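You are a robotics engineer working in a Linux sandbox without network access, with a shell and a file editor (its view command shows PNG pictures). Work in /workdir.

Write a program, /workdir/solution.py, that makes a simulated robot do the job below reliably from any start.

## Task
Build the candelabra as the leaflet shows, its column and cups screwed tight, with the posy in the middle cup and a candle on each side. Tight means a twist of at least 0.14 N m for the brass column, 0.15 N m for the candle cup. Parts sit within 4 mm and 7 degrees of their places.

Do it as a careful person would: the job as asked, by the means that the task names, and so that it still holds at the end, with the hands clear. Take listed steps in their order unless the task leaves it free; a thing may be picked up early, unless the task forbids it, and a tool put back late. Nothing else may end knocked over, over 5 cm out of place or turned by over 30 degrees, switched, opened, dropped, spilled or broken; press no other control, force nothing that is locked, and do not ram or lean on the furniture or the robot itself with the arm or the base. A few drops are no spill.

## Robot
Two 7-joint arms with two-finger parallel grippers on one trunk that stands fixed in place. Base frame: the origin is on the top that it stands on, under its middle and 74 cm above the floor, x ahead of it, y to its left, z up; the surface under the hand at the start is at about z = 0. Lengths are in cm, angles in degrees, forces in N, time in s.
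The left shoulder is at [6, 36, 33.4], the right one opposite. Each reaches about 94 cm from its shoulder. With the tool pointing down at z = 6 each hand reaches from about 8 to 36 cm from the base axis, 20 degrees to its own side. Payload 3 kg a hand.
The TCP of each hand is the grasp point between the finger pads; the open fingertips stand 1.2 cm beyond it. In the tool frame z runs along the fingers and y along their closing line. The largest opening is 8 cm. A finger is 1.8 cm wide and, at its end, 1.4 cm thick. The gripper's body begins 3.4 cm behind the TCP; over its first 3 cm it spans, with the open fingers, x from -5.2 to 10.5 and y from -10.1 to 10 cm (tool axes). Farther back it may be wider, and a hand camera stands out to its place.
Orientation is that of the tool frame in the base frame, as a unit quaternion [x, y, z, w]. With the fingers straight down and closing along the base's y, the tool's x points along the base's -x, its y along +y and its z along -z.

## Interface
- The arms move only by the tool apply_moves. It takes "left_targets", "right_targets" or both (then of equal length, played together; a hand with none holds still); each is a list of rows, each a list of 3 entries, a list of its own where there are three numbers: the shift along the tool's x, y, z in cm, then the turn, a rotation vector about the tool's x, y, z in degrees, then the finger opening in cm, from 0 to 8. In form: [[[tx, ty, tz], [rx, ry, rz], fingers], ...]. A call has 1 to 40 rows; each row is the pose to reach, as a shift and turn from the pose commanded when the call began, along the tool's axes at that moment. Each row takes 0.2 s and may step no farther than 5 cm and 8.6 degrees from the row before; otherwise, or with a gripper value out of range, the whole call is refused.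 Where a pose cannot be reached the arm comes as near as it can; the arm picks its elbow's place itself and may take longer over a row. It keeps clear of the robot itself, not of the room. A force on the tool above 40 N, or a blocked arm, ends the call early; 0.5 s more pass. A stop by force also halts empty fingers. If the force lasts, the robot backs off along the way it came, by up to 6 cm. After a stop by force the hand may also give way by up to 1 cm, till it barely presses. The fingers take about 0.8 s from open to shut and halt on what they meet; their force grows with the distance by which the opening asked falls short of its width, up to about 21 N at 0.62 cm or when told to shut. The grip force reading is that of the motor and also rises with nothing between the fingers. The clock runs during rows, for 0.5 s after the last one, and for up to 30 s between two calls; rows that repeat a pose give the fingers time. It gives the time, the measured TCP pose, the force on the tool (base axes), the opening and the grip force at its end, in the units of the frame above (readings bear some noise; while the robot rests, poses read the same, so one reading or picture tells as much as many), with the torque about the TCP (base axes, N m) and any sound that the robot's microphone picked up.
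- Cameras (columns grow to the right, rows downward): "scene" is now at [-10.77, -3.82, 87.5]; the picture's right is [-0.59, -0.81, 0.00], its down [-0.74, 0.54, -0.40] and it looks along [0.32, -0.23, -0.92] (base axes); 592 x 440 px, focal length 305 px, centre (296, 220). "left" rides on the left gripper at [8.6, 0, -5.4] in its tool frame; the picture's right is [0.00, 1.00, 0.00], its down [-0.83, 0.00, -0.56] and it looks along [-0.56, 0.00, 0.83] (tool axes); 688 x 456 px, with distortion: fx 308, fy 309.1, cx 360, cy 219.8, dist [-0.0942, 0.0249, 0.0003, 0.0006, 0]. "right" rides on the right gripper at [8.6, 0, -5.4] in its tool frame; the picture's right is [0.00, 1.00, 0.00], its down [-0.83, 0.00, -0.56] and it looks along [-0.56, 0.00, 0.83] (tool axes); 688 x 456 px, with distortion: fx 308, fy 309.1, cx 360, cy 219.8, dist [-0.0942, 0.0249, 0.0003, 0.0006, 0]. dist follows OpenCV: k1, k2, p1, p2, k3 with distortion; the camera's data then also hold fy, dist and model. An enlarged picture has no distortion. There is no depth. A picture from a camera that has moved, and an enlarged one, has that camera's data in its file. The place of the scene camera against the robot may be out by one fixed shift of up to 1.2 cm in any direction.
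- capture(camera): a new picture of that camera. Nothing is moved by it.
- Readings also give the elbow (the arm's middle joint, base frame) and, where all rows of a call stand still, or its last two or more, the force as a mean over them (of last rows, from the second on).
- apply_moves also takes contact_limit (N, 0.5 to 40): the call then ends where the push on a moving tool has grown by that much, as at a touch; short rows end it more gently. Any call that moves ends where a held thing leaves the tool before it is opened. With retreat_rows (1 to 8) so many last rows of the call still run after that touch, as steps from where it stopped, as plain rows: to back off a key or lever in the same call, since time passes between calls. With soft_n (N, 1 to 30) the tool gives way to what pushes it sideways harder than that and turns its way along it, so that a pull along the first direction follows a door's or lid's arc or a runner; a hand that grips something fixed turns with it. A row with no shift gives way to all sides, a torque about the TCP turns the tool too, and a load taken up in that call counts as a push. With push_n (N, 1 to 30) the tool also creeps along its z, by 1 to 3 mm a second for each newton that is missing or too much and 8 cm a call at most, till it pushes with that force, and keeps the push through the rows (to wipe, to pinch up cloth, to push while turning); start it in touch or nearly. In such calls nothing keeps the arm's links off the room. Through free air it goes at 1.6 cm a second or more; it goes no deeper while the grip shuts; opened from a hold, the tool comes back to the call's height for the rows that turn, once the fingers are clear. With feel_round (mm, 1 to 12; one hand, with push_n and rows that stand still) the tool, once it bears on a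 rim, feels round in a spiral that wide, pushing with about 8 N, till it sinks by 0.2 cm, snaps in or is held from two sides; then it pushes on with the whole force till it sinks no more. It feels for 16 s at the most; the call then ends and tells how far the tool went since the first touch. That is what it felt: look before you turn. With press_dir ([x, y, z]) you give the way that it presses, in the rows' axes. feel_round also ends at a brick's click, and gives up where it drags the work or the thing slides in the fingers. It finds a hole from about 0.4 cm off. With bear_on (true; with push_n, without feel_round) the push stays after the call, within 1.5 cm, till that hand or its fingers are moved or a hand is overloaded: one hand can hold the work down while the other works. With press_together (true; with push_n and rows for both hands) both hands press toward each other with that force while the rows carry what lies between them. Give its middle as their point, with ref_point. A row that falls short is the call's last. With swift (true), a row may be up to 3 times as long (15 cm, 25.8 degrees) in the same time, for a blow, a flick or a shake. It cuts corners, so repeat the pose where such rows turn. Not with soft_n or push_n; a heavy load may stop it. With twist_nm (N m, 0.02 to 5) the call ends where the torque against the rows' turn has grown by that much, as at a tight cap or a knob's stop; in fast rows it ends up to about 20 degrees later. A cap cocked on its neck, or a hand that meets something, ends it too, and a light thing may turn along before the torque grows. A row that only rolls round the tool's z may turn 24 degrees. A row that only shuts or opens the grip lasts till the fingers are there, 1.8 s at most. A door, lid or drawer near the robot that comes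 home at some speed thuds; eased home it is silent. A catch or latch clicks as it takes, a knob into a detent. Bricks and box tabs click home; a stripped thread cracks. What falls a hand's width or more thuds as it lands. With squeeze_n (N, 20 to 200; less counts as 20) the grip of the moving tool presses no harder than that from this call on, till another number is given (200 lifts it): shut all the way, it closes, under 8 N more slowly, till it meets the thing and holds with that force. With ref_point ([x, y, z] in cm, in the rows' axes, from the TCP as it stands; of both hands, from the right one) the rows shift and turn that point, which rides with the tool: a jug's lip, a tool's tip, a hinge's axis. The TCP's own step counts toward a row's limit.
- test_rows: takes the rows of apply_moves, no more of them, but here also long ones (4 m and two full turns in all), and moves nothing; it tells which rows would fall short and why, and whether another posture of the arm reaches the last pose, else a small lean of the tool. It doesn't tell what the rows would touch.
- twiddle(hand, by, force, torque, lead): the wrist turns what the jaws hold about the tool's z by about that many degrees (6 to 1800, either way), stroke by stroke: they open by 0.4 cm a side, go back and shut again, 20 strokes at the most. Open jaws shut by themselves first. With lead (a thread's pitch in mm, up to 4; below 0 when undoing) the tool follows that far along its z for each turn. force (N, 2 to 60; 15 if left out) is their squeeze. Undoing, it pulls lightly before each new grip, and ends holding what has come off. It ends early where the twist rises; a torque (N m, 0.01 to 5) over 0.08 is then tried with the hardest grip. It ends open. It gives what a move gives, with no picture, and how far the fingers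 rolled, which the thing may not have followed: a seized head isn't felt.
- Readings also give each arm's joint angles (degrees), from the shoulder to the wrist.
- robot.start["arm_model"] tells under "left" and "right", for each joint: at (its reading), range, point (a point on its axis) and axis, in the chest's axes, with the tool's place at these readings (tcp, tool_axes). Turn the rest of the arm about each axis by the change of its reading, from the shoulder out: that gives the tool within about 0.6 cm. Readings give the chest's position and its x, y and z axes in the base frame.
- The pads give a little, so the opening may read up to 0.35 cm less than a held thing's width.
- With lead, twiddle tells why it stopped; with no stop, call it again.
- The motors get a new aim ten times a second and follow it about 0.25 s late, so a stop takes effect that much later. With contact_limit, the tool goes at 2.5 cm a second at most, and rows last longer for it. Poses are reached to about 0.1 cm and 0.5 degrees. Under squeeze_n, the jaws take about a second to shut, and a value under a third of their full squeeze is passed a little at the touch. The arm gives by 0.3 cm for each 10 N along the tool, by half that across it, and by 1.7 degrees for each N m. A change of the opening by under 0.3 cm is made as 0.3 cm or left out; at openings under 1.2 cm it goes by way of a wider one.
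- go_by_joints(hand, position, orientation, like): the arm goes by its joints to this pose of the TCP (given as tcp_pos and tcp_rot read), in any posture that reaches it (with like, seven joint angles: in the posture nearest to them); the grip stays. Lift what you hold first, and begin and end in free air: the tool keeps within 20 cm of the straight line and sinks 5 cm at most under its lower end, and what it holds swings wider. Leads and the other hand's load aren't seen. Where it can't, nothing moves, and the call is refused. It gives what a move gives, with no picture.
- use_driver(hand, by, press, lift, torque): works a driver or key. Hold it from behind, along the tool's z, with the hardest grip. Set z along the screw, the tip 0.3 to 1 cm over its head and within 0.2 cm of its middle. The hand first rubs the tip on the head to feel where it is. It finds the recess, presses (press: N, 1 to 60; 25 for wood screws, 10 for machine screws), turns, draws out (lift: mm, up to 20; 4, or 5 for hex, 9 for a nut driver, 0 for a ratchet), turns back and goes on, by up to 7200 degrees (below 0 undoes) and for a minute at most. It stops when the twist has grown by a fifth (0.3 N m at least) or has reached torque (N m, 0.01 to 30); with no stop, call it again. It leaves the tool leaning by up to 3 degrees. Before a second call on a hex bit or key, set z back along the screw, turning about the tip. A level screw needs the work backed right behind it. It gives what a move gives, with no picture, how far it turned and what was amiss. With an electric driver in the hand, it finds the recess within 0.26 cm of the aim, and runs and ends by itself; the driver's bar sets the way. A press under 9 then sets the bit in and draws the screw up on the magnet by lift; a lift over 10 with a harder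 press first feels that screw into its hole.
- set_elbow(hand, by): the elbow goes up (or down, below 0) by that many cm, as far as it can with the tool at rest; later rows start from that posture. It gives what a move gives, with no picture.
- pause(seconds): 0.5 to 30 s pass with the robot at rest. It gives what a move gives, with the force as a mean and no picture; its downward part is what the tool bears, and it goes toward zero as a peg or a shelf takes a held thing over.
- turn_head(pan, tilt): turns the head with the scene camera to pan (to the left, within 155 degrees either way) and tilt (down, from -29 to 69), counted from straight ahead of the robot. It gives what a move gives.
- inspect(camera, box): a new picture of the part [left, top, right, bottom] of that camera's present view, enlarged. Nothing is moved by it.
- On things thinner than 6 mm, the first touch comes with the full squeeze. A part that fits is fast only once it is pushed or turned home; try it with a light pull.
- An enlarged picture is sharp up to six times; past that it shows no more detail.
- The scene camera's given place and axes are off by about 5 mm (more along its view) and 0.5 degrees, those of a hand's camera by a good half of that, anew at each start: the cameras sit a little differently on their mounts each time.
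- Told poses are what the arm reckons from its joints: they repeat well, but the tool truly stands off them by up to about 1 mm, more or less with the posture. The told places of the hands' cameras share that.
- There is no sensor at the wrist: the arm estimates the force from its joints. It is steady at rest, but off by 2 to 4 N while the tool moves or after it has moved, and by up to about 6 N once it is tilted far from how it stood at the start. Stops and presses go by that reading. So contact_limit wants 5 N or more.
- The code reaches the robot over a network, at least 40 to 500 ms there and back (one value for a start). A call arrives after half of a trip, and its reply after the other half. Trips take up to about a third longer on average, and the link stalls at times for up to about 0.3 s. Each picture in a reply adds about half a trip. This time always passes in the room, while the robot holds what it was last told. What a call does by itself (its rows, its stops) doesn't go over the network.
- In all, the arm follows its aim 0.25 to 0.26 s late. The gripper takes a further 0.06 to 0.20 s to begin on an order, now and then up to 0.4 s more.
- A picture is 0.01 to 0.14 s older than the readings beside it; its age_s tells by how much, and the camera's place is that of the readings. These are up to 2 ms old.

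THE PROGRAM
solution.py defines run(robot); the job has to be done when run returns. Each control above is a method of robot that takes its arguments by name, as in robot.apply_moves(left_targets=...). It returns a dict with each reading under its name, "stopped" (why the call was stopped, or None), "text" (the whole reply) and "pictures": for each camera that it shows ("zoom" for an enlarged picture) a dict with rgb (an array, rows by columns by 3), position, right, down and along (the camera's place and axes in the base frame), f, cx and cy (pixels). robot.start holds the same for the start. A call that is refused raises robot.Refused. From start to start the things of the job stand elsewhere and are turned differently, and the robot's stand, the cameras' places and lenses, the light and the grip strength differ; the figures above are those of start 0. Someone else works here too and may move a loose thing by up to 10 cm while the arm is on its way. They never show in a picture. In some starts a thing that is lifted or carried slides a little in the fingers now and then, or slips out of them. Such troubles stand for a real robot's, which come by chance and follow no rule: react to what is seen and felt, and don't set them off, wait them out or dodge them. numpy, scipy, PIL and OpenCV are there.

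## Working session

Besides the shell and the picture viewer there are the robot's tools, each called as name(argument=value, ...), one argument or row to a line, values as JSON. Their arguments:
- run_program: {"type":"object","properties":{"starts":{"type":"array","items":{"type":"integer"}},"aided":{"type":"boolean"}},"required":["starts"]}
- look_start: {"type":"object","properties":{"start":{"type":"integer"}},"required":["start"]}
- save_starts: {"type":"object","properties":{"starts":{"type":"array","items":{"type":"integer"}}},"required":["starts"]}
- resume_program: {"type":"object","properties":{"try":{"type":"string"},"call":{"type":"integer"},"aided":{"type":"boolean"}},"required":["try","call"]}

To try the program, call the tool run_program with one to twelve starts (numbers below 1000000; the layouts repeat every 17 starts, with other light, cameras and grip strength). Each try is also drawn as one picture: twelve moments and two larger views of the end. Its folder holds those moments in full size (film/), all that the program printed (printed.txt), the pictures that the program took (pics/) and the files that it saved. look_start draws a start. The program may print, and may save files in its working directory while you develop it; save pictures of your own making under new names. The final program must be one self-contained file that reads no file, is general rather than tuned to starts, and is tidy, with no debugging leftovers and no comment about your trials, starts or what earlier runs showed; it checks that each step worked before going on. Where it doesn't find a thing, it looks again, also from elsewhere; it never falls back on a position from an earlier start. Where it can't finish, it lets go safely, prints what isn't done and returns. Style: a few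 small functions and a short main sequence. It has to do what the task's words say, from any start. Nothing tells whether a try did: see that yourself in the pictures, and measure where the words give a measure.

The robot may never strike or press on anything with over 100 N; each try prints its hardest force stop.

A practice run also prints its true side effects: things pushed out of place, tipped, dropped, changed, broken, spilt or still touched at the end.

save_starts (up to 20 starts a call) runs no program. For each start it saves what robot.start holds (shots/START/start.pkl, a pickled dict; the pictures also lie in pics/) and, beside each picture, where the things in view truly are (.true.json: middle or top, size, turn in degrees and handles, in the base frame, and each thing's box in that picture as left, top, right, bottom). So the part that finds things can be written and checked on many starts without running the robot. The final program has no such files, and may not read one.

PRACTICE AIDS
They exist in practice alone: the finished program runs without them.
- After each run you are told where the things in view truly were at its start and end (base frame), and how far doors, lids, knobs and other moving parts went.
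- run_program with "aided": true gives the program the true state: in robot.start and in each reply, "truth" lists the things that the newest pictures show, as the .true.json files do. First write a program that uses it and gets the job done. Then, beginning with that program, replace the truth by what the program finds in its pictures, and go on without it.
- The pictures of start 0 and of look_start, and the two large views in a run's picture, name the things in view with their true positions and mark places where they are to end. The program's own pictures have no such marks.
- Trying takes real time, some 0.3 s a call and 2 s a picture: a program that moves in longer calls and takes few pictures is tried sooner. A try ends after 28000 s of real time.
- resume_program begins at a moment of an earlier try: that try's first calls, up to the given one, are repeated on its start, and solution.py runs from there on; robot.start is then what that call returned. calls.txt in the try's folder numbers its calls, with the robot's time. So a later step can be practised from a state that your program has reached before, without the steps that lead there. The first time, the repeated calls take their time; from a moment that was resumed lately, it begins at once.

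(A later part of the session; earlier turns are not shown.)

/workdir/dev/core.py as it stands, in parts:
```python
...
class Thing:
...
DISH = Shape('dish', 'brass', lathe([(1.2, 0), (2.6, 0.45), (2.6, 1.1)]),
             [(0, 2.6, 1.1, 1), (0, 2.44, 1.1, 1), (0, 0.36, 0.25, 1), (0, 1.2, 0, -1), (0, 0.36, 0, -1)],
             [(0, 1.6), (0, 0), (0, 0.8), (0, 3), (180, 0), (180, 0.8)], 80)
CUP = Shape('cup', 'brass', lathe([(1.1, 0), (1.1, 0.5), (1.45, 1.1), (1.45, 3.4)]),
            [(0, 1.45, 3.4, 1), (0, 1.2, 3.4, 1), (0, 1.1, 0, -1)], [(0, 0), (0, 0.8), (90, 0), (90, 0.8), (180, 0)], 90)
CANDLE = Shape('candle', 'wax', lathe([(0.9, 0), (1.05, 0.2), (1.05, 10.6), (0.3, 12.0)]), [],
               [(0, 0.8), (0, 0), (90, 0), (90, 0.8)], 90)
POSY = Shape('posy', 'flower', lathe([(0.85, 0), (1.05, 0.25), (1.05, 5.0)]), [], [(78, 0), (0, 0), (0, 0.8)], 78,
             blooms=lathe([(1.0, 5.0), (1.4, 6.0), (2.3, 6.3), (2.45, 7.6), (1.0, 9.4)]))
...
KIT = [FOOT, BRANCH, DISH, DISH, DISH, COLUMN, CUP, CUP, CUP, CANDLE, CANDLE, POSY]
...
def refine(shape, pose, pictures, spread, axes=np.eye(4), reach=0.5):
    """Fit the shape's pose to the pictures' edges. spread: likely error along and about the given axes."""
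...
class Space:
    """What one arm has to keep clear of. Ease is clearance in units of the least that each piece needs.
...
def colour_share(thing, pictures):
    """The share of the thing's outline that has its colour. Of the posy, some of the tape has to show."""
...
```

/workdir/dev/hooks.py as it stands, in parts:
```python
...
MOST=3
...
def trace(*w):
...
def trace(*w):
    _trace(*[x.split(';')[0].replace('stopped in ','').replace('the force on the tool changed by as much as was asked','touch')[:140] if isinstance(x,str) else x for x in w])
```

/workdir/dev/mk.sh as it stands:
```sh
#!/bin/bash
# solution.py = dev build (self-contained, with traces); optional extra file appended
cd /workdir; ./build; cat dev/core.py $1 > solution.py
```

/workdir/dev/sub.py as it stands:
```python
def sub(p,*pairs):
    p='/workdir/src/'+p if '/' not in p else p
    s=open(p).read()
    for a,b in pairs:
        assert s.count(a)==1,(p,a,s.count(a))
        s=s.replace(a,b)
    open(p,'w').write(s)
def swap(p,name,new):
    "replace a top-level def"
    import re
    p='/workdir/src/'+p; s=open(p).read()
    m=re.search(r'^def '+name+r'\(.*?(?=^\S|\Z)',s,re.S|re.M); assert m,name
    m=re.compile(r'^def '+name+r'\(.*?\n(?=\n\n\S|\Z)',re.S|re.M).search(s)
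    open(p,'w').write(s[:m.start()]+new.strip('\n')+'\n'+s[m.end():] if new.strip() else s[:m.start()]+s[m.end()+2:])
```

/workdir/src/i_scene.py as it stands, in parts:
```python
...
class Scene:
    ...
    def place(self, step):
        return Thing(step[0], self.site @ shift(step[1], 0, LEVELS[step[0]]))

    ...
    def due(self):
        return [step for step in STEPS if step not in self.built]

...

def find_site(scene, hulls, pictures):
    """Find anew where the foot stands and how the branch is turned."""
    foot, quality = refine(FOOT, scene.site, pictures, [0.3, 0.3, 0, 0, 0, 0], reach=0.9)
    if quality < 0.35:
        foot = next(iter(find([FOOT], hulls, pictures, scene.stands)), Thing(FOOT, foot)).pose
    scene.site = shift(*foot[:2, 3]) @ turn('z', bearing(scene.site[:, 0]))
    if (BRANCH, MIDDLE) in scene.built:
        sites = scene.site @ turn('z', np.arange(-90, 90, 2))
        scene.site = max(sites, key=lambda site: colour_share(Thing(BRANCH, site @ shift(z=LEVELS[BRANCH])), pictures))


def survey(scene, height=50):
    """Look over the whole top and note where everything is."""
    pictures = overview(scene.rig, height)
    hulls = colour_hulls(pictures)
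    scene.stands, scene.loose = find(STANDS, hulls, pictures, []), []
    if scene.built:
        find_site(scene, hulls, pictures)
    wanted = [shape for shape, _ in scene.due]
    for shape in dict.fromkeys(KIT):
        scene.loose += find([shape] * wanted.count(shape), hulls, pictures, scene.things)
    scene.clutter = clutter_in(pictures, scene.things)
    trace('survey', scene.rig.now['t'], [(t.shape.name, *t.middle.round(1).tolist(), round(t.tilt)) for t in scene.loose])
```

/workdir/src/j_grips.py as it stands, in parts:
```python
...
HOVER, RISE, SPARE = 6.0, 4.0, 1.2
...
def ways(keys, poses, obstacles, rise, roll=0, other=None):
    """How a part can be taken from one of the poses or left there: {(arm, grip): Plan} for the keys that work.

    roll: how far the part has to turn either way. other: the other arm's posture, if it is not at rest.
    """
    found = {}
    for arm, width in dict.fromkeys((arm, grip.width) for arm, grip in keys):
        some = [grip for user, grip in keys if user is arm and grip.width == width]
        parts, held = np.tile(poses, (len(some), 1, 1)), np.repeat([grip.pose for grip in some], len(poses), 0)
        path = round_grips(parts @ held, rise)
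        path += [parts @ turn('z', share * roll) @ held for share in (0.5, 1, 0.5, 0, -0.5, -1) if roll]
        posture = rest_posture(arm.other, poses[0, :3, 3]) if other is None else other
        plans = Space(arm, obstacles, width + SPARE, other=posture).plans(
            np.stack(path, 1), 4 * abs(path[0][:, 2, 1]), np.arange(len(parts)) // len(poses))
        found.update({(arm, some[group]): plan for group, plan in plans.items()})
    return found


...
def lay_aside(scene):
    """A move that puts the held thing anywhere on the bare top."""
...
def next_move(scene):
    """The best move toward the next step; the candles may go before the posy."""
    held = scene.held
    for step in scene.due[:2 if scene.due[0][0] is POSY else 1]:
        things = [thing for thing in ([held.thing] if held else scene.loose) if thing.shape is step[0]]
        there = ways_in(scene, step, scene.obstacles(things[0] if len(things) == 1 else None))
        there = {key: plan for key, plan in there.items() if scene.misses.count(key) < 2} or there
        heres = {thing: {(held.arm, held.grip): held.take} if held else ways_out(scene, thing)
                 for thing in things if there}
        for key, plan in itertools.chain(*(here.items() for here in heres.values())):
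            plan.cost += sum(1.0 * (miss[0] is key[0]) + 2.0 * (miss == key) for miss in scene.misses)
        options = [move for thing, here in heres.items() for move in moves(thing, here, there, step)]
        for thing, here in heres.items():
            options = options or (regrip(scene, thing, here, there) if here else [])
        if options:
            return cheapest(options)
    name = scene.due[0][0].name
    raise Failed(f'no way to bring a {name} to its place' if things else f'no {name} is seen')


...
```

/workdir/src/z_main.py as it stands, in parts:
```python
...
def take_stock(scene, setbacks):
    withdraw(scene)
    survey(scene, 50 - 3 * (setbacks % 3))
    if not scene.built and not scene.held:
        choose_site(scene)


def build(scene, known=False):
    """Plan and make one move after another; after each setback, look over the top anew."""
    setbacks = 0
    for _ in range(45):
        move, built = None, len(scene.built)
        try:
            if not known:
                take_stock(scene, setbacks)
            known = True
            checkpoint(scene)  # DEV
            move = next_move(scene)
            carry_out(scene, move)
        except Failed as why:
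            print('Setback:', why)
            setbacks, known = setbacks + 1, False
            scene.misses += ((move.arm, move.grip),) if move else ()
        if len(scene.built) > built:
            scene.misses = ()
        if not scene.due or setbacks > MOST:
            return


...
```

View /tmp/m.png

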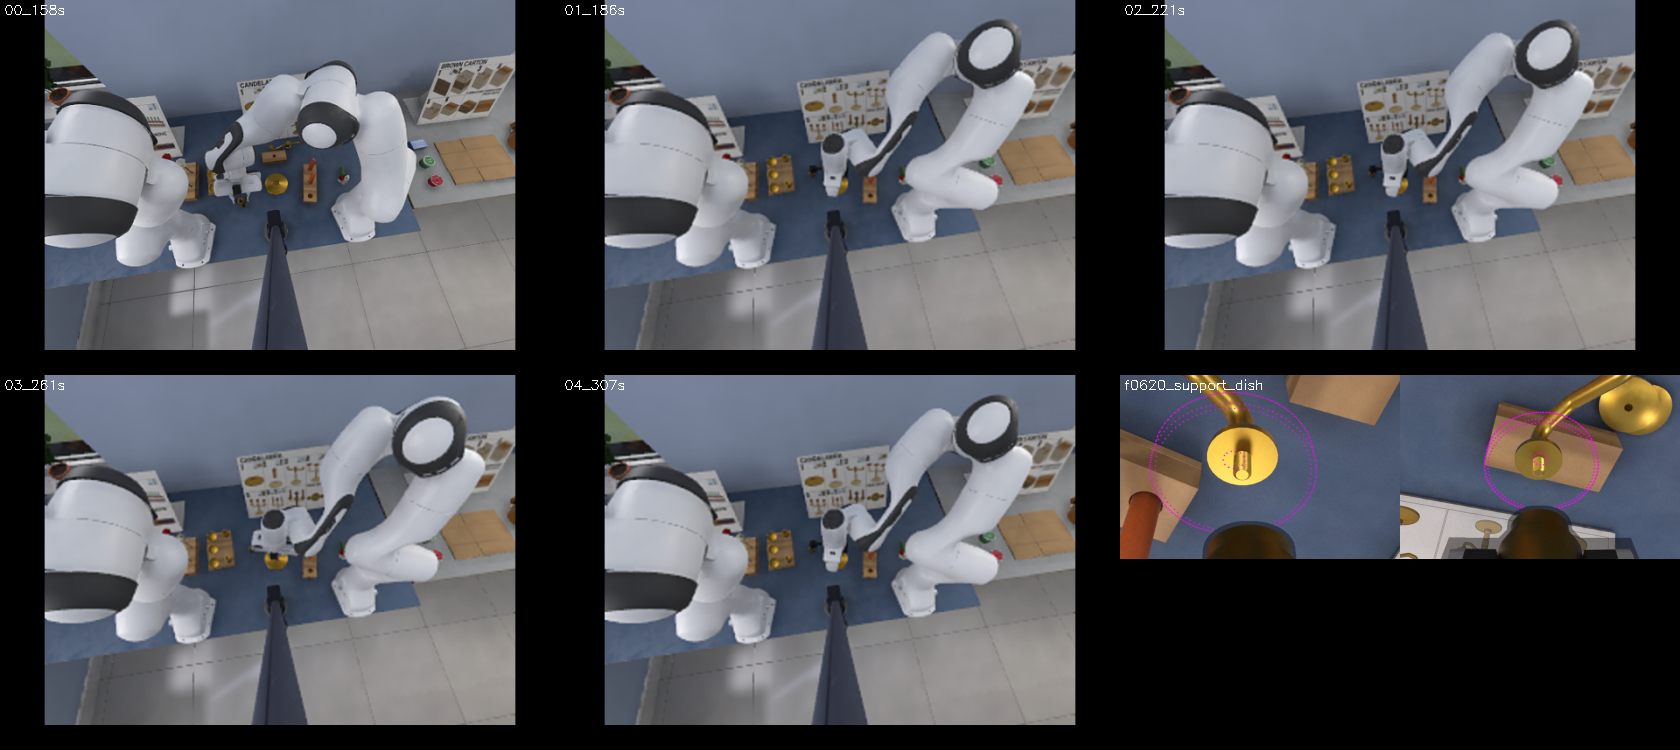

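```bash
cd /workdir && ./py - <<'E'
from sub import *
sub('i_scene.py',("""def survey(scene""","""def still_there(scene, step, pictures):
    \"\"\"Whether a built part is seen in its place. Those that are held by a thread, or lie under one, are trusted.\"\"\"
    if step[0] not in (DISH, CANDLE, POSY) or step[0] is DISH and (CUP, step[1]) in scene.built:
        return True
    pose = refine(step[0], scene.place(step).pose, pictures, [0.3, 0.3, 0.2, 2, 2, 0], reach=0.9)[0]
    trace('there', step[0].name, step[1], colour_share(Thing(step[0], pose), pictures))
    return colour_share(Thing(step[0], pose), pictures) > 0.5


def survey(scene"""),
("""        find_site(scene, hulls, pictures)
""","""        find_site(scene, hulls, pictures)
        scene.built = [step for step in scene.built if still_there(scene, step, pictures)]
"""),
("""    for shape in dict.fromkeys(KIT):""","""    if scene.held:
        wanted.remove(scene.held.thing.shape)
    for shape in dict.fromkeys(KIT):"""))
sub('j_grips.py',("""    held = scene.held
    for step in scene.due[:2 if scene.due[0][0] is POSY else 1]:
""","""    held, steps = scene.held, scene.due[:2 if scene.due[0][0] is POSY else 1]
    if held and all(step[0] is not held.thing.shape for step in steps):
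        return lay_aside(scene)
    for step in steps:
"""),
("""        plans = Space(arm, obstacles, width + SPARE, other=posture).plans(
            np.stack(path, 1), 4 * abs(path[0][:, 2, 1]), np.arange(len(parts)) // len(poses))
""","""        costs = 4 * abs(path[0][:, 2, 1]) + 1.5 * (abs(parts[:, 2, 2] - 0.97) < 0.02)
        plans = Space(arm, obstacles, width + SPARE, other=posture).plans(
            np.stack(path, 1), costs, np.arange(len(parts)) // len(poses))
"""))
sub('z_main.py',("""            if not known:
                take_stock(scene, setbacks)
            known = True
""","""            if not known or not scene.due:
                take_stock(scene, setbacks)
            if not scene.due:
                return
            known = True
"""),("if not scene.due or setbacks > MOST:","if setbacks > MOST:"),
("after each setback, look over the top anew.","after each setback and at the end, look over the top anew."))
E
dev/mk.sh
```

```text
(no output)
```

run_program(
  starts=[12,7,13],
  aided=true,
)

```text
start 12: the program ran to its end; ended at 1340 s after 841 calls; force stops 4, the hardest at 42 N; side effects: none; picture: runs/034_start12/film.png
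truly, at the start (base frame, cm): candelabra foot middle [22.2, -3.1, 1.7], turned 96.0 degrees; candelabra branch middle [41.0, -11.8, 3.5], turned -82.0 degrees; drip dish middle [23.8, 26.4, 2.2], turned 94.0 degrees; drip dish middle [30.8, 26.8, 2.2], turned 94.0 degrees; drip dish middle [37.8, 27.2, 2.2], turned 94.0 degrees; short dinner candle middle [19.9, -19.1, 7.1], turned 79.0 degrees; short dinner candle middle [26.6, -20.5, 7.1], turned 79.0 degrees; taped posy middle [21.4, -36.0, 1.9], turned -89.0 degrees; brass column middle [11.5, 10.8, 1.4], turned 176.0 degrees; candle cup middle [24.3, 19.6, 2.5], turned 94.0 degrees; candle cup middle [28.4, 8.0, 1.7], turned -180.0 degrees; candle cup middle [38.2, 20.5, 2.5], turned 94.0 degrees; candelabra leaflet middle [57.3, -12.7, 13.3], turned -88.0 degrees; white rose middle [31.8, 36.0, 8.9], turned 90.0 degrees; red ranunculus middle [35.4, 42.0, 8.7], turned 90.0 degrees; purple rose middle [28.3, 42.0, 8.9], turned 90.0 degrees
truly, at the end (base frame, cm): candelabra foot middle [21.9, -4.3, 1.7], turned -70.0 degrees; candelabra branch middle [21.8, -4.3, 11.0], turned -60.0 degrees; drip dish middle [21.8, -4.2, 14.1], turned 178.0 degrees; drip dish middle [17.5, 3.3, 14.0], turned -177.0 degrees; drip dish middle [26.3, -11.8, 14.0], turned 46.0 degrees; short dinner candle middle [19.9, -19.1, 7.1], turned 79.0 degrees; short dinner candle middle [26.6, -20.5, 7.1], turned 79.0 degrees; taped posy middle [21.4, -36.0, 1.9], turned -89.0 degrees; brass column middle [21.9, -4.3, 6.1], turned -163.0 degrees; candle cup middle [17.4, 3.4, 15.5], turned 153.0 degrees; candle cup middle [26.2, -11.9, 15.5], turned -149.0 degrees; candle cup middle [36.9, -25.4, 1.7], turned -30.0 degrees;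 yellow ranunculus middle [21.4, 42.0, 8.6], turned 90.0 degrees
ft hand out of reach, approached as far as the arm can: row 10 (row 10: the arm would meet the robot's body; short by 0.0 cm and 10.0 degrees)
Setback: the cup does not go into its place
[ 1228]   there dish 0.0 0.94
[ 1228]   there dish 8.8 0.92
[ 1228]   survey 1227.5 [('candle', 19.9, -19.6, 6.8, 0), ('posy', 21.3, -36.4, 1.9, 78)]
[ 1228] MOVE cup [37.9 20.2  2.5] left lean 0 z2.5 -> 8.8 cost 8.6 cpu 188
[ 1252]   support dish [19.3   4.18 14.13] moved [ 0.1   0.3  -0.02] 0.8deg q 0.60 x 0.00 err [0.   0.08 0.13]
[ 1252]   tip [-0. -0.  0.] 0.05
[ 1252]   load cup [19.37  3.93 20.17] moved [0.07 0.02 0.03] 0.3deg q 0.18 x 2.77 err [ 0.17  0.03 -0.73]
[ 1255]   lowered 1.79 [ 0.2 -1.9  2.8] row 4 (left hand): touch
[ 1257]   lowered 1.78 [ 0.  -1.8  2.1] row 3 (left hand): touch
      >> apply_moves left hand out of reach, approached as far as the arm can: row 12 (row 12: the arm would meet the robot's body; short by 0.0 cm and 8.0 degrees)
[ 1270]   support dish [18.96  4.03 14.07] moved [-0.42  0.1  -0.08] 1.2deg q 0.45 x 0.00 err [-0.04  0.03  0.07]
[ 1270]   tip [-0. -0. -0.] 0.06
[ 1270]   load cup [19.37  3.93 20.17] moved [0.07 0.02 0.03] 0.4deg q 0.18 x 2.79 err [ 0.17  0.03 -0.73]
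[ 1273]   lowered 1.78 [-0.7 -1.1  4. ] row 2 (left hand): touch
[ 1274]   lowered 1.79 [-0.1 -2.1  3.5] row 3 (left hand): touch
      >> apply_moves left hand out of reach, approached as far as the arm can: row 12 (row 12: the arm would meet the robot's body; short by 0.0 cm and 9.0 degrees)
[ 1287]   support dish [18.33  3.74 14.14] moved [-0.68 -0.08 -0.01] 0.6deg q 0.59 x 0.00 err [0.03 0.04 0.14]
[ 1287]   tip [-0.  0. -0.] 0.01
[ 1287]   load cup [19.31  3.92 20.23] moved [0.02 0.01 0.09] 0.2deg q 0.15 x 2.79 err [ 0.21  0.02 -0.77]
[ 1290]   lowered 1.74 [-0.7 -0.1  5.6] row 1 (left hand): touch
[ 1291]   lowered 1.75 [-0.2 -2.5  1.7] row 3 (left hand): touch
      >> apply_moves left hand out of reach, approached as far as the arm can: row 12 (row 12: the arm would meet the robot's body; short by 0.0 cm and 10.0 degrees)
Setback: the cup does not go into its place
[ 1299] MOVE cup [37.9 20.2  2.5] left lean 0 z2.5 -> ('station', array([ 37. , -25.5,   2.8])) cost 8.9 cpu 190
[ 1316]   load cup [ 37.05 -25.67   4.65] moved [ 0.02 -0.08  0.06] 0.0deg q 0.13 x 2.79 err [ 0.05 -0.17 -0.75]
[ 1320]   lowered -0.3 [ 1.2 -2.2 -0.9] None
Not done: a cup is not in place; a cup is not in place; a posy is not in place; a candle is not in place; a candle is not in place

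start 7: the program ran to its end; ended at 663 s after 339 calls; force stops 0; side effects: none; picture: runs/034_start7/film.png
truly, at the start (base frame, cm): candelabra foot middle [24.3, 0.5, 1.7], turned 170.0 degrees; candelabra branch middle [31.0, 14.0, 3.5], turned -159.0 degrees; drip dish middle [25.5, 35.7, 2.2], turned 69.0 degrees; drip dish middle [32.1, 33.2, 2.2], turned 69.0 degrees; drip dish middle [38.6, 30.7, 2.2], turned 69.0 degrees; short dinner candle middle [16.5, -11.7, 7.1], turned 93.0 degrees; short dinner candle middle [23.3, -11.4, 7.1], turned 93.0 degrees; taped posy middle [5.8, -12.8, 4.7], turned -106.0 degrees; brass column middle [11.3, -2.3, 1.4], turned 112.0 degrees; candle cup middle [3.9, 19.9, 1.7], turned 119.0 degrees; candle cup middle [29.6, 26.8, 2.5], turned 69.0 degrees; candle cup middle [36.2, 24.3, 2.5], turned 69.0 degrees; candelabra leaflet middle [56.2, 12.0, 13.3], turned -88.0 degrees; red ranunculus middle [35.4, 52.0, 8.7], turned 90.0 degrees; white rose middle [31.8, 46.0, 8.9], turned 90.0 degrees; purple rose middle [28.3, 52.0, 8.9], turned 90.0 degrees
truly, at the end (base frame, cm): candelabra foot middle [22.9, 0.3, 1.7], turned -135.0 degrees; candelabra branch middle [31.0, 14.0, 3.5], turned -159.0 degrees; drip dish middle [25.5, 35.7, 2.2], turned 69.0 degrees; drip dish middle [32.1, 33.2, 2.2], turned 69.0 degrees; drip dish middle [38.6, 30.7, 2.2], turned 69.0 degrees; short dinner candle middle [16.5, -11.7, 7.1], turned 93.0 degrees; short dinner candle middle [23.3, -11.4, 7.1], turned 93.0 degrees; taped posy middle [5.8, -12.8, 4.7], turned -106.0 degrees; brass column middle [22.9, 0.3, 6.1], turned 144.0 degrees; candle cup middle [3.9, 19.9, 1.7], turned 119.0 degrees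; candle cup middle [29.6, 26.8, 2.5], turned 69.0 degrees; candle cup middle [36.2, 24.3, 2.5], turned 69.0 degrees; yellow ranunculus middle [21.4, 52.0, 8.6], turned 90.0 degrees; purple rose middle [28.3, 52.0, 8.9], turned 90.0 degrees; pink dahlia middle [24.9, 46.0, 8.6], turned 90.0 degrees
truly, parts that move: brown carton left wall turns from 90 (shut) to 0 (open) degrees: 2 at the start, 2 to 2 on the way, 2 at the end; brown carton left bottom flap turns from 90 (shut) to 0 (open) degrees: 0 at the start, 0 to 0 on the way, 0 at the end
oke 8 twist 0.04 F [ 2.1 -5.3 11.4] [0.06 0.02 0.31] 0.2
[  322]   stroke 9 twist 0.02 F [ 5.1 -4.  11. ] [0.06 0.02 0.31] 0.2
[  331]   stroke 10 twist 0.06 F [ 5.2 -3.9 11.4] [ 0.07 -0.01  0.26] 0.2
[  340]   stroke 11 twist -0.02 F [ 3.7 -5.1 11.6] [0.06 0.   0.25] 0.2
[  348]   stroke 12 twist 0.0 F [ 6.3 -4.5 11.4] [0.05 0.03 0.18] 0.2
[  356]   stroke 13 twist -0.02 F [ 6.  -4.6 10.7] [0.07 0.01 0.15] 0.2
[  365]   stroke 14 twist 0.0 F [ 4.9 -5.1 13.8] [ 0.07 -0.02  0.14] 0.2
[  373]   stroke 15 twist 0.2 F [ 3.  -6.7 14.6] [ 0.1  -0.02  0.11] 0.2
[  381]   stroke 16 twist 0.36 F [ 1.8 -1.1  3.3] [ 0.07 -0.05  0.06] 0.2
[  390]   stroke 17 twist -0.01 F [ 0.4 -1.9  7.1] [-0.32 -0.24  0.07] 0.2
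[  398]   stroke 18 twist 0.09 F [-0.8 -3.   7.8] [-0.61 -0.28  0.09] 0.2
[  406]   stroke 19 twist 0.23 F [0.2 1.7 6.6] [-0.8  -0.29  0.09] 0.2
[  415]   stroke 20 twist 0.44 F [ 0.9 -1.1  7.7] [-1.08 -0.25  0.05] 0.2
[  423]   stroke 21 twist 0.36 F [-1.5 -1.9  7.6] [-1.25 -0.2   0.06] 0.3
[  426]   sight column [23.81  1.1   6.06] moved [-0.48  0.59  0.01] 0.0deg q 0.11 x 0.92 err [ 0.91  0.8  -0.04]
Setback: the column is not in its place
[  490]   survey 490.2 [('branch', 31.0, 13.8, 3.6, 0), ('dish', 32.1, 32.8, 2.2, 0), ('dish', 38.6, 30.4, 2.2, 0), ('dish', 25.5, 35.4, 2.2, 0), ('cup', 3.9, 19.9, 1.7, 0), ('cup', 36.2, 24.2, 2.5, 0), ('cup', 29.7, 26.7, 2.5, 0), ('candle', 23.3, -11.4, 6.8, 0), ('candle', 16.5, -11.7, 6.8, 0), ('posy', 5.9, -12.4, 4.7, 0)]
Setback: no column is seen
[  563]   survey 562.7 [('branch', 31.0, 14.0, 3.5, 0), ('dish', 32.1, 33.0, 2.2, 0), ('dish', 38.6, 30.5, 2.1, 0), ('dish', 25.5, 35.5, 2.2, 0), ('cup', 3.8, 19.9, 1.7, 0), ('cup', 36.1, 24.3, 2.5, 0), ('cup', 29.6, 26.8, 2.5, 0), ('candle', 23.1, -11.5, 6.8, 0), ('candle', 16.3, -11.8, 6.8, 0), ('posy', 5.9, -12.4, 4.7, 0)]
Setback: no column is seen
[  638]   survey 638.1 [('branch', 31.0, 13.7, 3.6, 0), ('dish', 38.5, 30.4, 2.2, 0), ('dish', 32.0, 32.8, 2.2, 0), ('dish', 25.5, 35.4, 2.2, 0), ('cup', 36.2, 24.3, 2.5, 0), ('cup', 29.6, 26.5, 2.5, 0), ('cup', 3.8, 19.9, 1.7, 0), ('candle', 23.1, -11.3, 6.8, 0), ('candle', 16.3, -11.7, 6.8, 0), ('posy', 5.9, -12.4, 4.7, 0)]
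Setback: no column is seen
Not done: a column is not in place; a branch is not in place; a dish is not in place; a dish is not in place; a dish is not in place; a cup is not in place; a cup is not in place; a cup is not in place; a posy is not in place; a candle is not in place; a candle is not in place

start 13: the program ran to its end; ended at 15 s after 18 calls; force stops 0; side effects: none; picture: runs/034_start13/film.png
truly, at the start (base frame, cm): candelabra foot middle [24.8, -2.1, 1.7], turned -92.0 degrees; candelabra branch middle [41.5, 0.9, 1.3], turned -91.0 degrees; drip dish middle [21.7, 32.5, 2.2], turned 90.0 degrees; drip dish middle [28.7, 32.5, 2.2], turned 90.0 degrees; drip dish middle [35.7, 32.5, 2.2], turned 90.0 degrees; short dinner candle middle [31.0, -20.3, 7.1], turned 100.0 degrees; short dinner candle middle [37.7, -19.1, 7.1], turned 100.0 degrees; taped posy middle [6.0, -17.1, 1.9], turned -154.0 degrees; brass column middle [23.7, 13.7, 1.4], turned 107.0 degrees; candle cup middle [7.3, 22.2, 1.7], turned 167.0 degrees; candle cup middle [34.8, 16.7, 1.7], turned -98.0 degrees; candle cup middle [39.8, 21.9, 1.7], turned 30.0 degrees; white rose middle [31.8, 46.0, 8.9], turned 90.0 degrees; red ranunculus middle [35.4, 52.0, 8.7], turned 90.0 degrees; candelabra leaflet middle [54.4, -1.2, 13.3], turned -91.0 degrees; purple rose middle [28.3, 52.0, 8.9], turned 90.0 degrees
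truly, at the end (base frame, cm): candelabra foot middle [24.8, -2.1, 1.7], turned -92.0 degrees; candelabra branch middle [41.5, 0.9, 1.3], turned -91.0 degrees; drip dish middle [21.7, 32.5, 2.2], turned 90.0 degrees; drip dish middle [28.7, 32.5, 2.2], turned 90.0 degrees; drip dish middle [35.7, 32.5, 2.2], turned 90.0 degrees; short dinner candle middle [31.0, -20.3, 7.1], turned 100.0 degrees; short dinner candle middle [37.7, -19.1, 7.1], turned 100.0 degrees; taped posy middle [6.0, -17.1, 1.9], turned -154.0 degrees; brass column middle [23.7, 13.7, 1.4], turned 107.0 degrees; candle cup middle [7.3, 22.2, 1.7], turned 167.0 degrees; candle cup middle [34.8, 16.7, 1.7], turned -98.0 degrees; candle cup middle [39.8, 21.9, 1.7], turned 30.0 degrees
[    1]   left mount [ 0.01  0.22  0.34  0.05 -0.16  0.05] 0.89
[    3]   right mount [-0.07  0.22 -0.34 -0.03  0.01  0.02] 0.89
Setback: apply_moves was refused: 8.01 is not a number from 0 to 8
Setback: apply_moves was refused: 8.01 is not a number from 0 to 8
Setback: apply_moves was refused: 8.01 is not a number from 0 to 8
Setback: apply_moves was refused: 8.01 is not a number from 0 to 8
The hands could not be cleared: apply_moves was refused: 8.01 is not a number from 0 to 8
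Not done: a foot is not in place; a column is not in place; a branch is not in place; a dish is not in place; a dish is not in place; a dish is not in place; a cup is not in place; a cup is not in place; a cup is not in place; a posy is not in place; a candle is not in place; a candle is not in place
```

```bash
cd /workdir; dev/log 034_start12 150 | sed -n '4,150p' | grep -v "look \|gap " | awk '/stroke/{n++; if(n%3 && $6<0.15 && $6>-0.15) next} {print}' | cut -c1-140
```

```text
[   63]   site [22.2 -3.3] 150 stays 12
[   63] MOVE column [11.5 10.8  1.4] right lean -52 z5.9 -> ('station', array([14.9, 13.5,  6.5])) cost 11.7 cpu 81
[  101] MOVE column [11.4 10.8  1.4] right lean 120 z2.8 -> ('station', array([ 33.4, -35.1,   2.1])) cost 1.5 cpu 91
[  124]   refused right [ 63.  -1. -24. 153.  75.  14.  36.] [ 62. -30. -60. 173. 100.  -6.  35.] [ 90. -38.  -0. 135.  -0.  92. -45.] go_by
[  131]   load column [ 33.96 -34.55   3.64] moved [-0.04 -0.05 -0.08] 0.8deg q 1.00 x 2.17 err [-0.04 -0.05 -0.06]
[  135]   lowered -0.03 [ 0.6  0.5 -2.4] row 8 (right hand): touch
[  137] MOVE column [ 34.  -34.5   1.4] right lean -52 z5.9 -> ('station', array([14.9, 13.5,  6.5])) cost 11.7 cpu 99
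[  165]   load column [14.44 13.49  5.79] moved [-0.06 -0.01 -0.01] 0.2deg q 0.99 x 2.55 err [ 0.04 -0.01 -0.11]
[  169]   lowered -0.02 [-0.5 -0.7  0.3] row 8 (right hand): touch
[  171] MOVE column [14.5 13.5  3.5] right lean 0 z6.0 -> 0.0 cost 5.0 cpu 103
[  194]   support foot [22.16 -3.02  1.71] moved [-0.08  0.25  0.01] 0.1deg q 0.61 x 0.00 err [-0.04  0.08  0.01]
[  194]   tip [-0.01 -0.01  0.01] 0.7
[  194]   load column [22.24 -3.26 10.08] moved [ 0.    0.01 -0.02] 0.2deg q 1.00 x 2.55 err [ 0.04  0.04 -0.02]
[  198]   lowered 0.22 [ 0.4 -0.5 -3.5] row 8 (right hand): touch
[  200]   lowered 0.03 [-0.5 -3.8 -8.3] row 3 (right hand): touch
[  202]   sight foot [22.12 -3.17  1.67] moved [-0.03 -0.13 -0.05] 0.1deg q 0.88 x 0.95 err [-0.08  0.03 -0.03]
[  202]   on stud [0.04 0.02 0.69] [-0.05 -0.09  0.64]
[  214]   support foot [22.04 -3.04  1.75] moved [-0.11  0.    0.05] 0.1deg q 0.67 x 0.00 err [-0.06  0.06  0.05]
[  214]   tip [0.   0.02 0.01] 0.75
[  214]   load column [22.24 -3.25 10.04] moved [ 0.    0.   -0.03] 0.1deg q 1.00 x 2.51 err [-0.06 -0.05  0.04]
[  219]   lowered -0.03 [ 2.2  0.4 -1.4] None
[  222]   sight foot [22.08 -3.02  1.68] moved [ 0.04  0.01 -0.09] 0.0deg q 0.88 x 0.97 err [-0.02 -0.02 -0.02]
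[  222]   on stud [-0.02 -0.06  0.56] [ 0.1  -0.01  0.47]
[  224]   sight column [22.13 -3.04  6.6 ] moved [ 0.08 -0.02 -0.1 ] 0.3deg q 0.96 x 0.86 err [ 0.03 -0.04 -0.  ]
[  246]   stroke 3 twist 0.01 F [-1.6 -3.8 14.7] [0.08 0.   0.37] 0.4
[  269]   stroke 6 twist 0.03 F [-1.2 -4.9 14.7] [0.08 0.01 0.27] 0.4
[  292]   stroke 9 twist -0.01 F [-0.9 -4.5 15.1] [0.09 0.01 0.18] 0.5
[  315]   stroke 12 twist 0.02 F [-1.1 -3.8 14.5] [0.08 0.01 0.09] 0.5
[  338]   stroke 15 twist 0.22 F [-0.2 -4.4 14.2] [ 0.09  0.03 -0.02] 0.4
[  345]   stroke 16 twist 0.16 F [ 0.6 -1.6  0.5] [ 0.08  0.03 -0.03] 0.4
[  353]   stroke 17 twist 0.23 F [-1.8 -1.9  5.5] [-0.02  0.01 -0.1 ] 0.3
[  360]   stroke 18 twist 0.05 F [-0.8  0.6  1.7] [-0.11  0.01 -0.05] 0.3
[  368]   stroke 19 twist 0.29 F [-0.7 -1.   5. ] [-0.28  0.01 -0.07] 0.4
[  375]   stroke 20 twist 0.35 F [ 0.5 -1.4  4.8] [-0.34 -0.01 -0.06] 0.3
[  382]   stroke 21 twist 0.34 F [-0.5 -1.4  5. ] [-0.4   0.04 -0.02] 0.3
[  385] MOVE branch [ 41.  -12.1   3.5] right lean 15 z4.3 -> 0.0 cost 5.4 cpu 107
[  408]   support column [21.64 -2.89  6.1 ] moved [-0.41  0.14 -0.  ] 0.1deg q 0.81 x 0.00 err [ 0.04  0.01 -0.  ]
[  408]   load branch [18.07 -3.05 14.97] moved [ 0.02 -0.02 -0.06] 0.3deg q 0.95 x 1.79 err [-0.03  0.05 -0.13]
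[  417]   lowered -0.04 [-1.6  1.  -3.4] row 30 (right hand): touch
[  419]   sight branch [21.64 -2.9  10.94] moved [ 0.   -0.02 -0.09] 0.4deg q 0.97 x 0.90 err [ 0.04 -0.   -0.06]
[  419] MOVE dish [24.  26.4  2.1] right lean -15 z1.0 -> 0.0 cost 5.4 cpu 113
[  453]   support seat [21.64 -2.85 11.  ] moved [ 0.    0.03 -0.03] 0.2deg q 0.74 x 0.00 
[  453]   load dish [21.63 -2.94 18.13] moved [-0.01 -0.05 -0.02] 0.1deg q 0.72 x 5.05 err [ 0.03 -0.14  0.03]
[  460]   lowered -0.07 [-0.6 -0.1 -0.6] row 18 (right hand): touch
[  463]   sight dish [21.58 -2.88 13.95] moved [-0.07 -0.02 -0.17] 1.4deg q 0.54 x 0.95 err [-0.12 -0.08 -0.15]
[  463] MOVE dish [38.  27.3  1.4] left lean 25 z0.9 -> -8.8 cost 5.9 cpu 118
[  502]   support seat [29.31 -7.22 10.95] moved [ 0.05  0.04 -0.08] 0.3deg q 0.86 x 0.00 
[  502]   load dish [ 29.12 -11.18  18.87] moved [-0.14  0.09  0.72] 0.6deg q 0.95 x 4.98 err [ 0.02  0.02 -0.03]
[  509]   lowered -0.22 [ 1.3 -1.3  1.1] None
[  512]   sight dish [29.28 -7.25 14.08] moved [-0.02 -0.01  0.01] 0.3deg q 0.96 x 0.91 err [ 0.08 -0.05  0.08]
[  512] MOVE dish [31.  26.8  2.1] right lean -15 z1.0 -> 8.8 cost 5.6 cpu 123
[  565]   support seat [14.02  1.44 11.04] moved [ 0.02 -0.06  0.01] 1.0deg q 0.63 x 0.00 
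[  565]   load dish [13.97  1.45 18.12] moved [-0.03 -0.06 -0.03] 0.4deg q 0.73 x 5.11 err [-0.03 -0.15  0.02]
[  571]   lowered -0.17 [-1.6  0.   1.6] None
[  574]   sight dish [14.1   1.52 14.05] moved [ 0.04  0.04 -0.11] 0.2deg q 0.78 x 0.93 err [-0.    0.02 -0.05]
[  574] MOVE cup [28.4  7.9  1.7] left lean 0 z2.5 -> -8.8 cost 4.8 cpu 133
[  617]   support dish [29.14 -7.3  14.09] moved [-0.14 -0.07 -0.06] 0.4deg q 0.75 x 0.00 err [ 0.04 -0.   -0.01]
[  617]   tip [ 0.06 -0.05  0.01] 0.84
[  617]   load cup [29.28 -7.23 19.56] moved [0.   0.01 0.01] 0.3deg q 0.97 x 2.79 err [ 0.08 -0.03 -0.04]
[  622]   lowered -0.03 [ 0.7 -1.1  0.7] None
[  625]   sight dish [29.15 -7.36 14.03] moved [-0.05  0.   -0.07] 1.0deg q 0.84 x 0.82 err [ 0.05 -0.06  0.03]
[  625]   on stud [-0.03  0.08  0.37] [ 0.   -0.06  0.3 ]
[  626]   sight cup [29.22 -7.38 15.82] moved [ 0.03 -0.02 -0.08] 0.6deg q 0.98 x 0.82 err [ 0.02 -0.08  0.02]
[  647]   stroke 3 twist 0.2 F [-0.8 -0.4 -0.1] [ 0.22 -0.09 -0.01] 2.4
[  654]   stroke 4 twist 0.17 F [ 0.1 -0.9  2. ] [ 0.25 -0.1  -0.08] 2.4
[  668]   stroke 6 twist 0.02 F [-0.4 -0.8  0.9] [ 0.27 -0.03 -0.07] 2.4
[  689]   stroke 9 twist 0.0 F [ 0.1 -0.1  0.1] [ 0.33  0.11 -0.2 ] 2.4
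[  711]   stroke 12 twist -0.04 F [-1.   0.3  0.4] [ 0.42  0.21 -0.23] 2.3
[  731]   stroke 15 twist 0.21 F [ 0.  -2.   0.2] [ 0.43  0.33 -0.35] 3.2
[  738]   stroke 16 twist 0.42 F [-4.5 -2.8  1.2] [ 0.42  0.25 -0.37] 2.7
[  746]   stroke 17 twist 0.23 F [-5.3  2.3  2. ] [ 0.21 -0.06 -0.35] 2.8
[  748] MOVE cup [24.4 19.5  2.5] right lean 0 z2.5 -> 8.8 cost 5.1 cpu 142
[  798]   support dish [14.33  2.6  14.29] moved [0.25 0.97 0.14] 0.7deg q 0.31 x 0.00 err [-0.27 -0.1  -0.21]
Setback: the dish is not where it was seen
[  857]   there dish 0.0 0.95
[  857]   there dish 8.8 0.92
[  857]   survey 857.0 [('cup', 37.9, 20.0, 2.5, 0), ('candle', 19.9, -19.2, 6.8, 0), ('candle', 26.6, -20.6, 6.8, 0), ('posy', 21.5, -36.2,
[  857] MOVE cup [23.8 19.3  2.5] right lean 0 z2.5 -> 8.8 cost 8.0 cpu 157
[  886]   support dish [14.59  2.69 14.61] moved [ 0.24 -0.08  0.46] 2.0deg q 0.72 x 0.00 err [-0.01 -0.01  0.11]
[  886]   tip [-0.07  0.05  0.  ] 0.86
[  886]   load cup [14.38  2.79 19.5 ] moved [ 0.03  0.03 -0.05] 0.1deg q 0.95 x 2.87 err [-0.02 -0.01 -0.  ]
[  890]   lowered -0.18 [-1.1  2.4 -2.1] None
[  893]   sight dish [14.56  2.74 14.38] moved [ 0.02  0.01 -0.24] 1.3deg q 0.71 x 0.82 err [-0.04 -0.06  0.08]
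[  893]   on stud [-0.02  0.02  0.42] [-0.    0.    0.19]
[  894]   sight cup [14.39  2.93 15.89] moved [-0.15  0.2  -0.53] 0.3deg q 0.99 x 0.75 err [-0.01  0.03 -0.01]
[  902]   stroke 1 twist 0.01 F [-0.2  0.2  0.2] [-0.14  0.2  -0.13] 0.3
[  922]   stroke 4 twist -0.01 F [0.7 0.  0.4] [-0.13  0.25 -0.22] 0.4
[  943]   stroke 7 twist -0.01 F [0.  0.1 0. ] [-0.1   0.28 -0.31] 0.4
[  950]   stroke 8 twist 0.15 F [-0.8 -0.1  1.9] [-0.13  0.31 -0.31] 0.4
[  964]   stroke 10 twist -0.06 F [ 0.4  0.3 -0.3] [-0.16  0.35 -0.35] 0.4
[  985]   stroke 13 twist -0.02 F [-0.3  0.2  0. ] [-0.23  0.38 -0.44] 0.3
[ 1006]   stroke 16 twist 0.09 F [2.1 0.7 0.3] [-0.2   0.34 -0.48] 0.1
[ 1013]   stroke 17 twist 0.41 F [-3.   7.6  3.6] [-0.08  0.33 -0.46] 0.1
[ 1021]   stroke 18 twist 0.39 F [ 4.8 -1.8  0.3] [ 0.34  0.45 -0.8 ] 1.8
[ 1021]   sight cup [15.39  3.2  14.69] moved [ 0.56  0.   -0.52] 1.1deg q 0.30 x 0.78 err [-0.81  0.7  -0.81]
[ 1028]   stroke 19 twist 0.08 F [-3.5  5.9  6.1] [ 0.88  0.44 -1.32] 1.3
[ 1028]   sight cup [15.72  3.65 14.88] moved [0.33 0.45 0.19] 0.2deg q 0.14 x 0.12 err [-3.38 -0.55 -0.52]
Setback: the cup is not in its place
[ 1083]   there dish 0.0 0.94
[ 1083]   there dish 8.8 0.93
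```

```bash
cd /workdir && for r in 034_start12 034_start7 033_start12; do echo $r; stat -c '%y %n' runs/$r/state_* runs/$r/film.png runs/$r/printed.txt runs/$r/solution.py | awk '{sub(/\..*/,"",$2); sub(/.*\//,"",$4); printf "%s %s; ", $2,$4}'; echo; done; stat -c '%y %n' runs/034_start13/film.png; dev/log 034_start12 400 | grep -m2 refused; dev/log 034_start7 400 | grep -m2 refused; nproc; ps aux --sort=-%cpu | head -4 | cut -c1-150
```

```text
034_start12
10:11:29 state_00063.1.pkl; 10:12:13 state_00101.3.pkl; 10:13:18 state_00137.3.pkl; 10:14:20 state_00171.4.pkl; 10:21:14 state_00385.1.pkl; 10:22:18 state_00419.3.pkl; 10:23:43 state_00463.0.pkl; 10:25:17 state_00511.9.pkl; 10:27:04 state_00573.9.pkl; 10:34:46 state_00748.5.pkl; 10:48:34 state_01082.7.pkl; 00:00:00 film.png; 10:59:05 printed.txt; 10:08:25 solution.py; 
034_start7
10:12:08 state_00072.9.pkl; 10:13:13 state_00115.6.pkl; 10:14:24 state_00155.2.pkl; 10:15:58 state_00208.2.pkl; 10:24:06 state_00490.2.pkl; 10:26:11 state_00562.7.pkl; 10:28:09 state_00638.1.pkl; 00:00:00 film.png; 10:28:34 printed.txt; 10:08:25 solution.py; 
033_start12
09:52:32 state_00576.2.pkl; 10:00:57 state_00794.0.pkl; 00:00:00 film.png; 10:05:51 printed.txt; 09:41:07 solution.py; 
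1970-01-01 00:00:00.000000000 +0000 runs/034_start13/film.png
[  124]   refused right [ 63.  -1. -24. 153.  75.  14.  36.] [ 62. -30. -60. 173. 100.  -6.  35.] [ 90. -38.  -0. 135.  -0.  92. -45.] go_by_joints was refused: it found no way there; nothing moved
2
USER       PID %CPU %MEM    VSZ   RSS TTY      STAT START   TIME COMMAND
agent     6195 11.1  0.0   5880  3056 ?        S    11:01   0:00 bash /dev/fd/3
root      6063  0.3  0.0      0     0 ?        I    11:00   0:00 [kworker/1:1-events]
```

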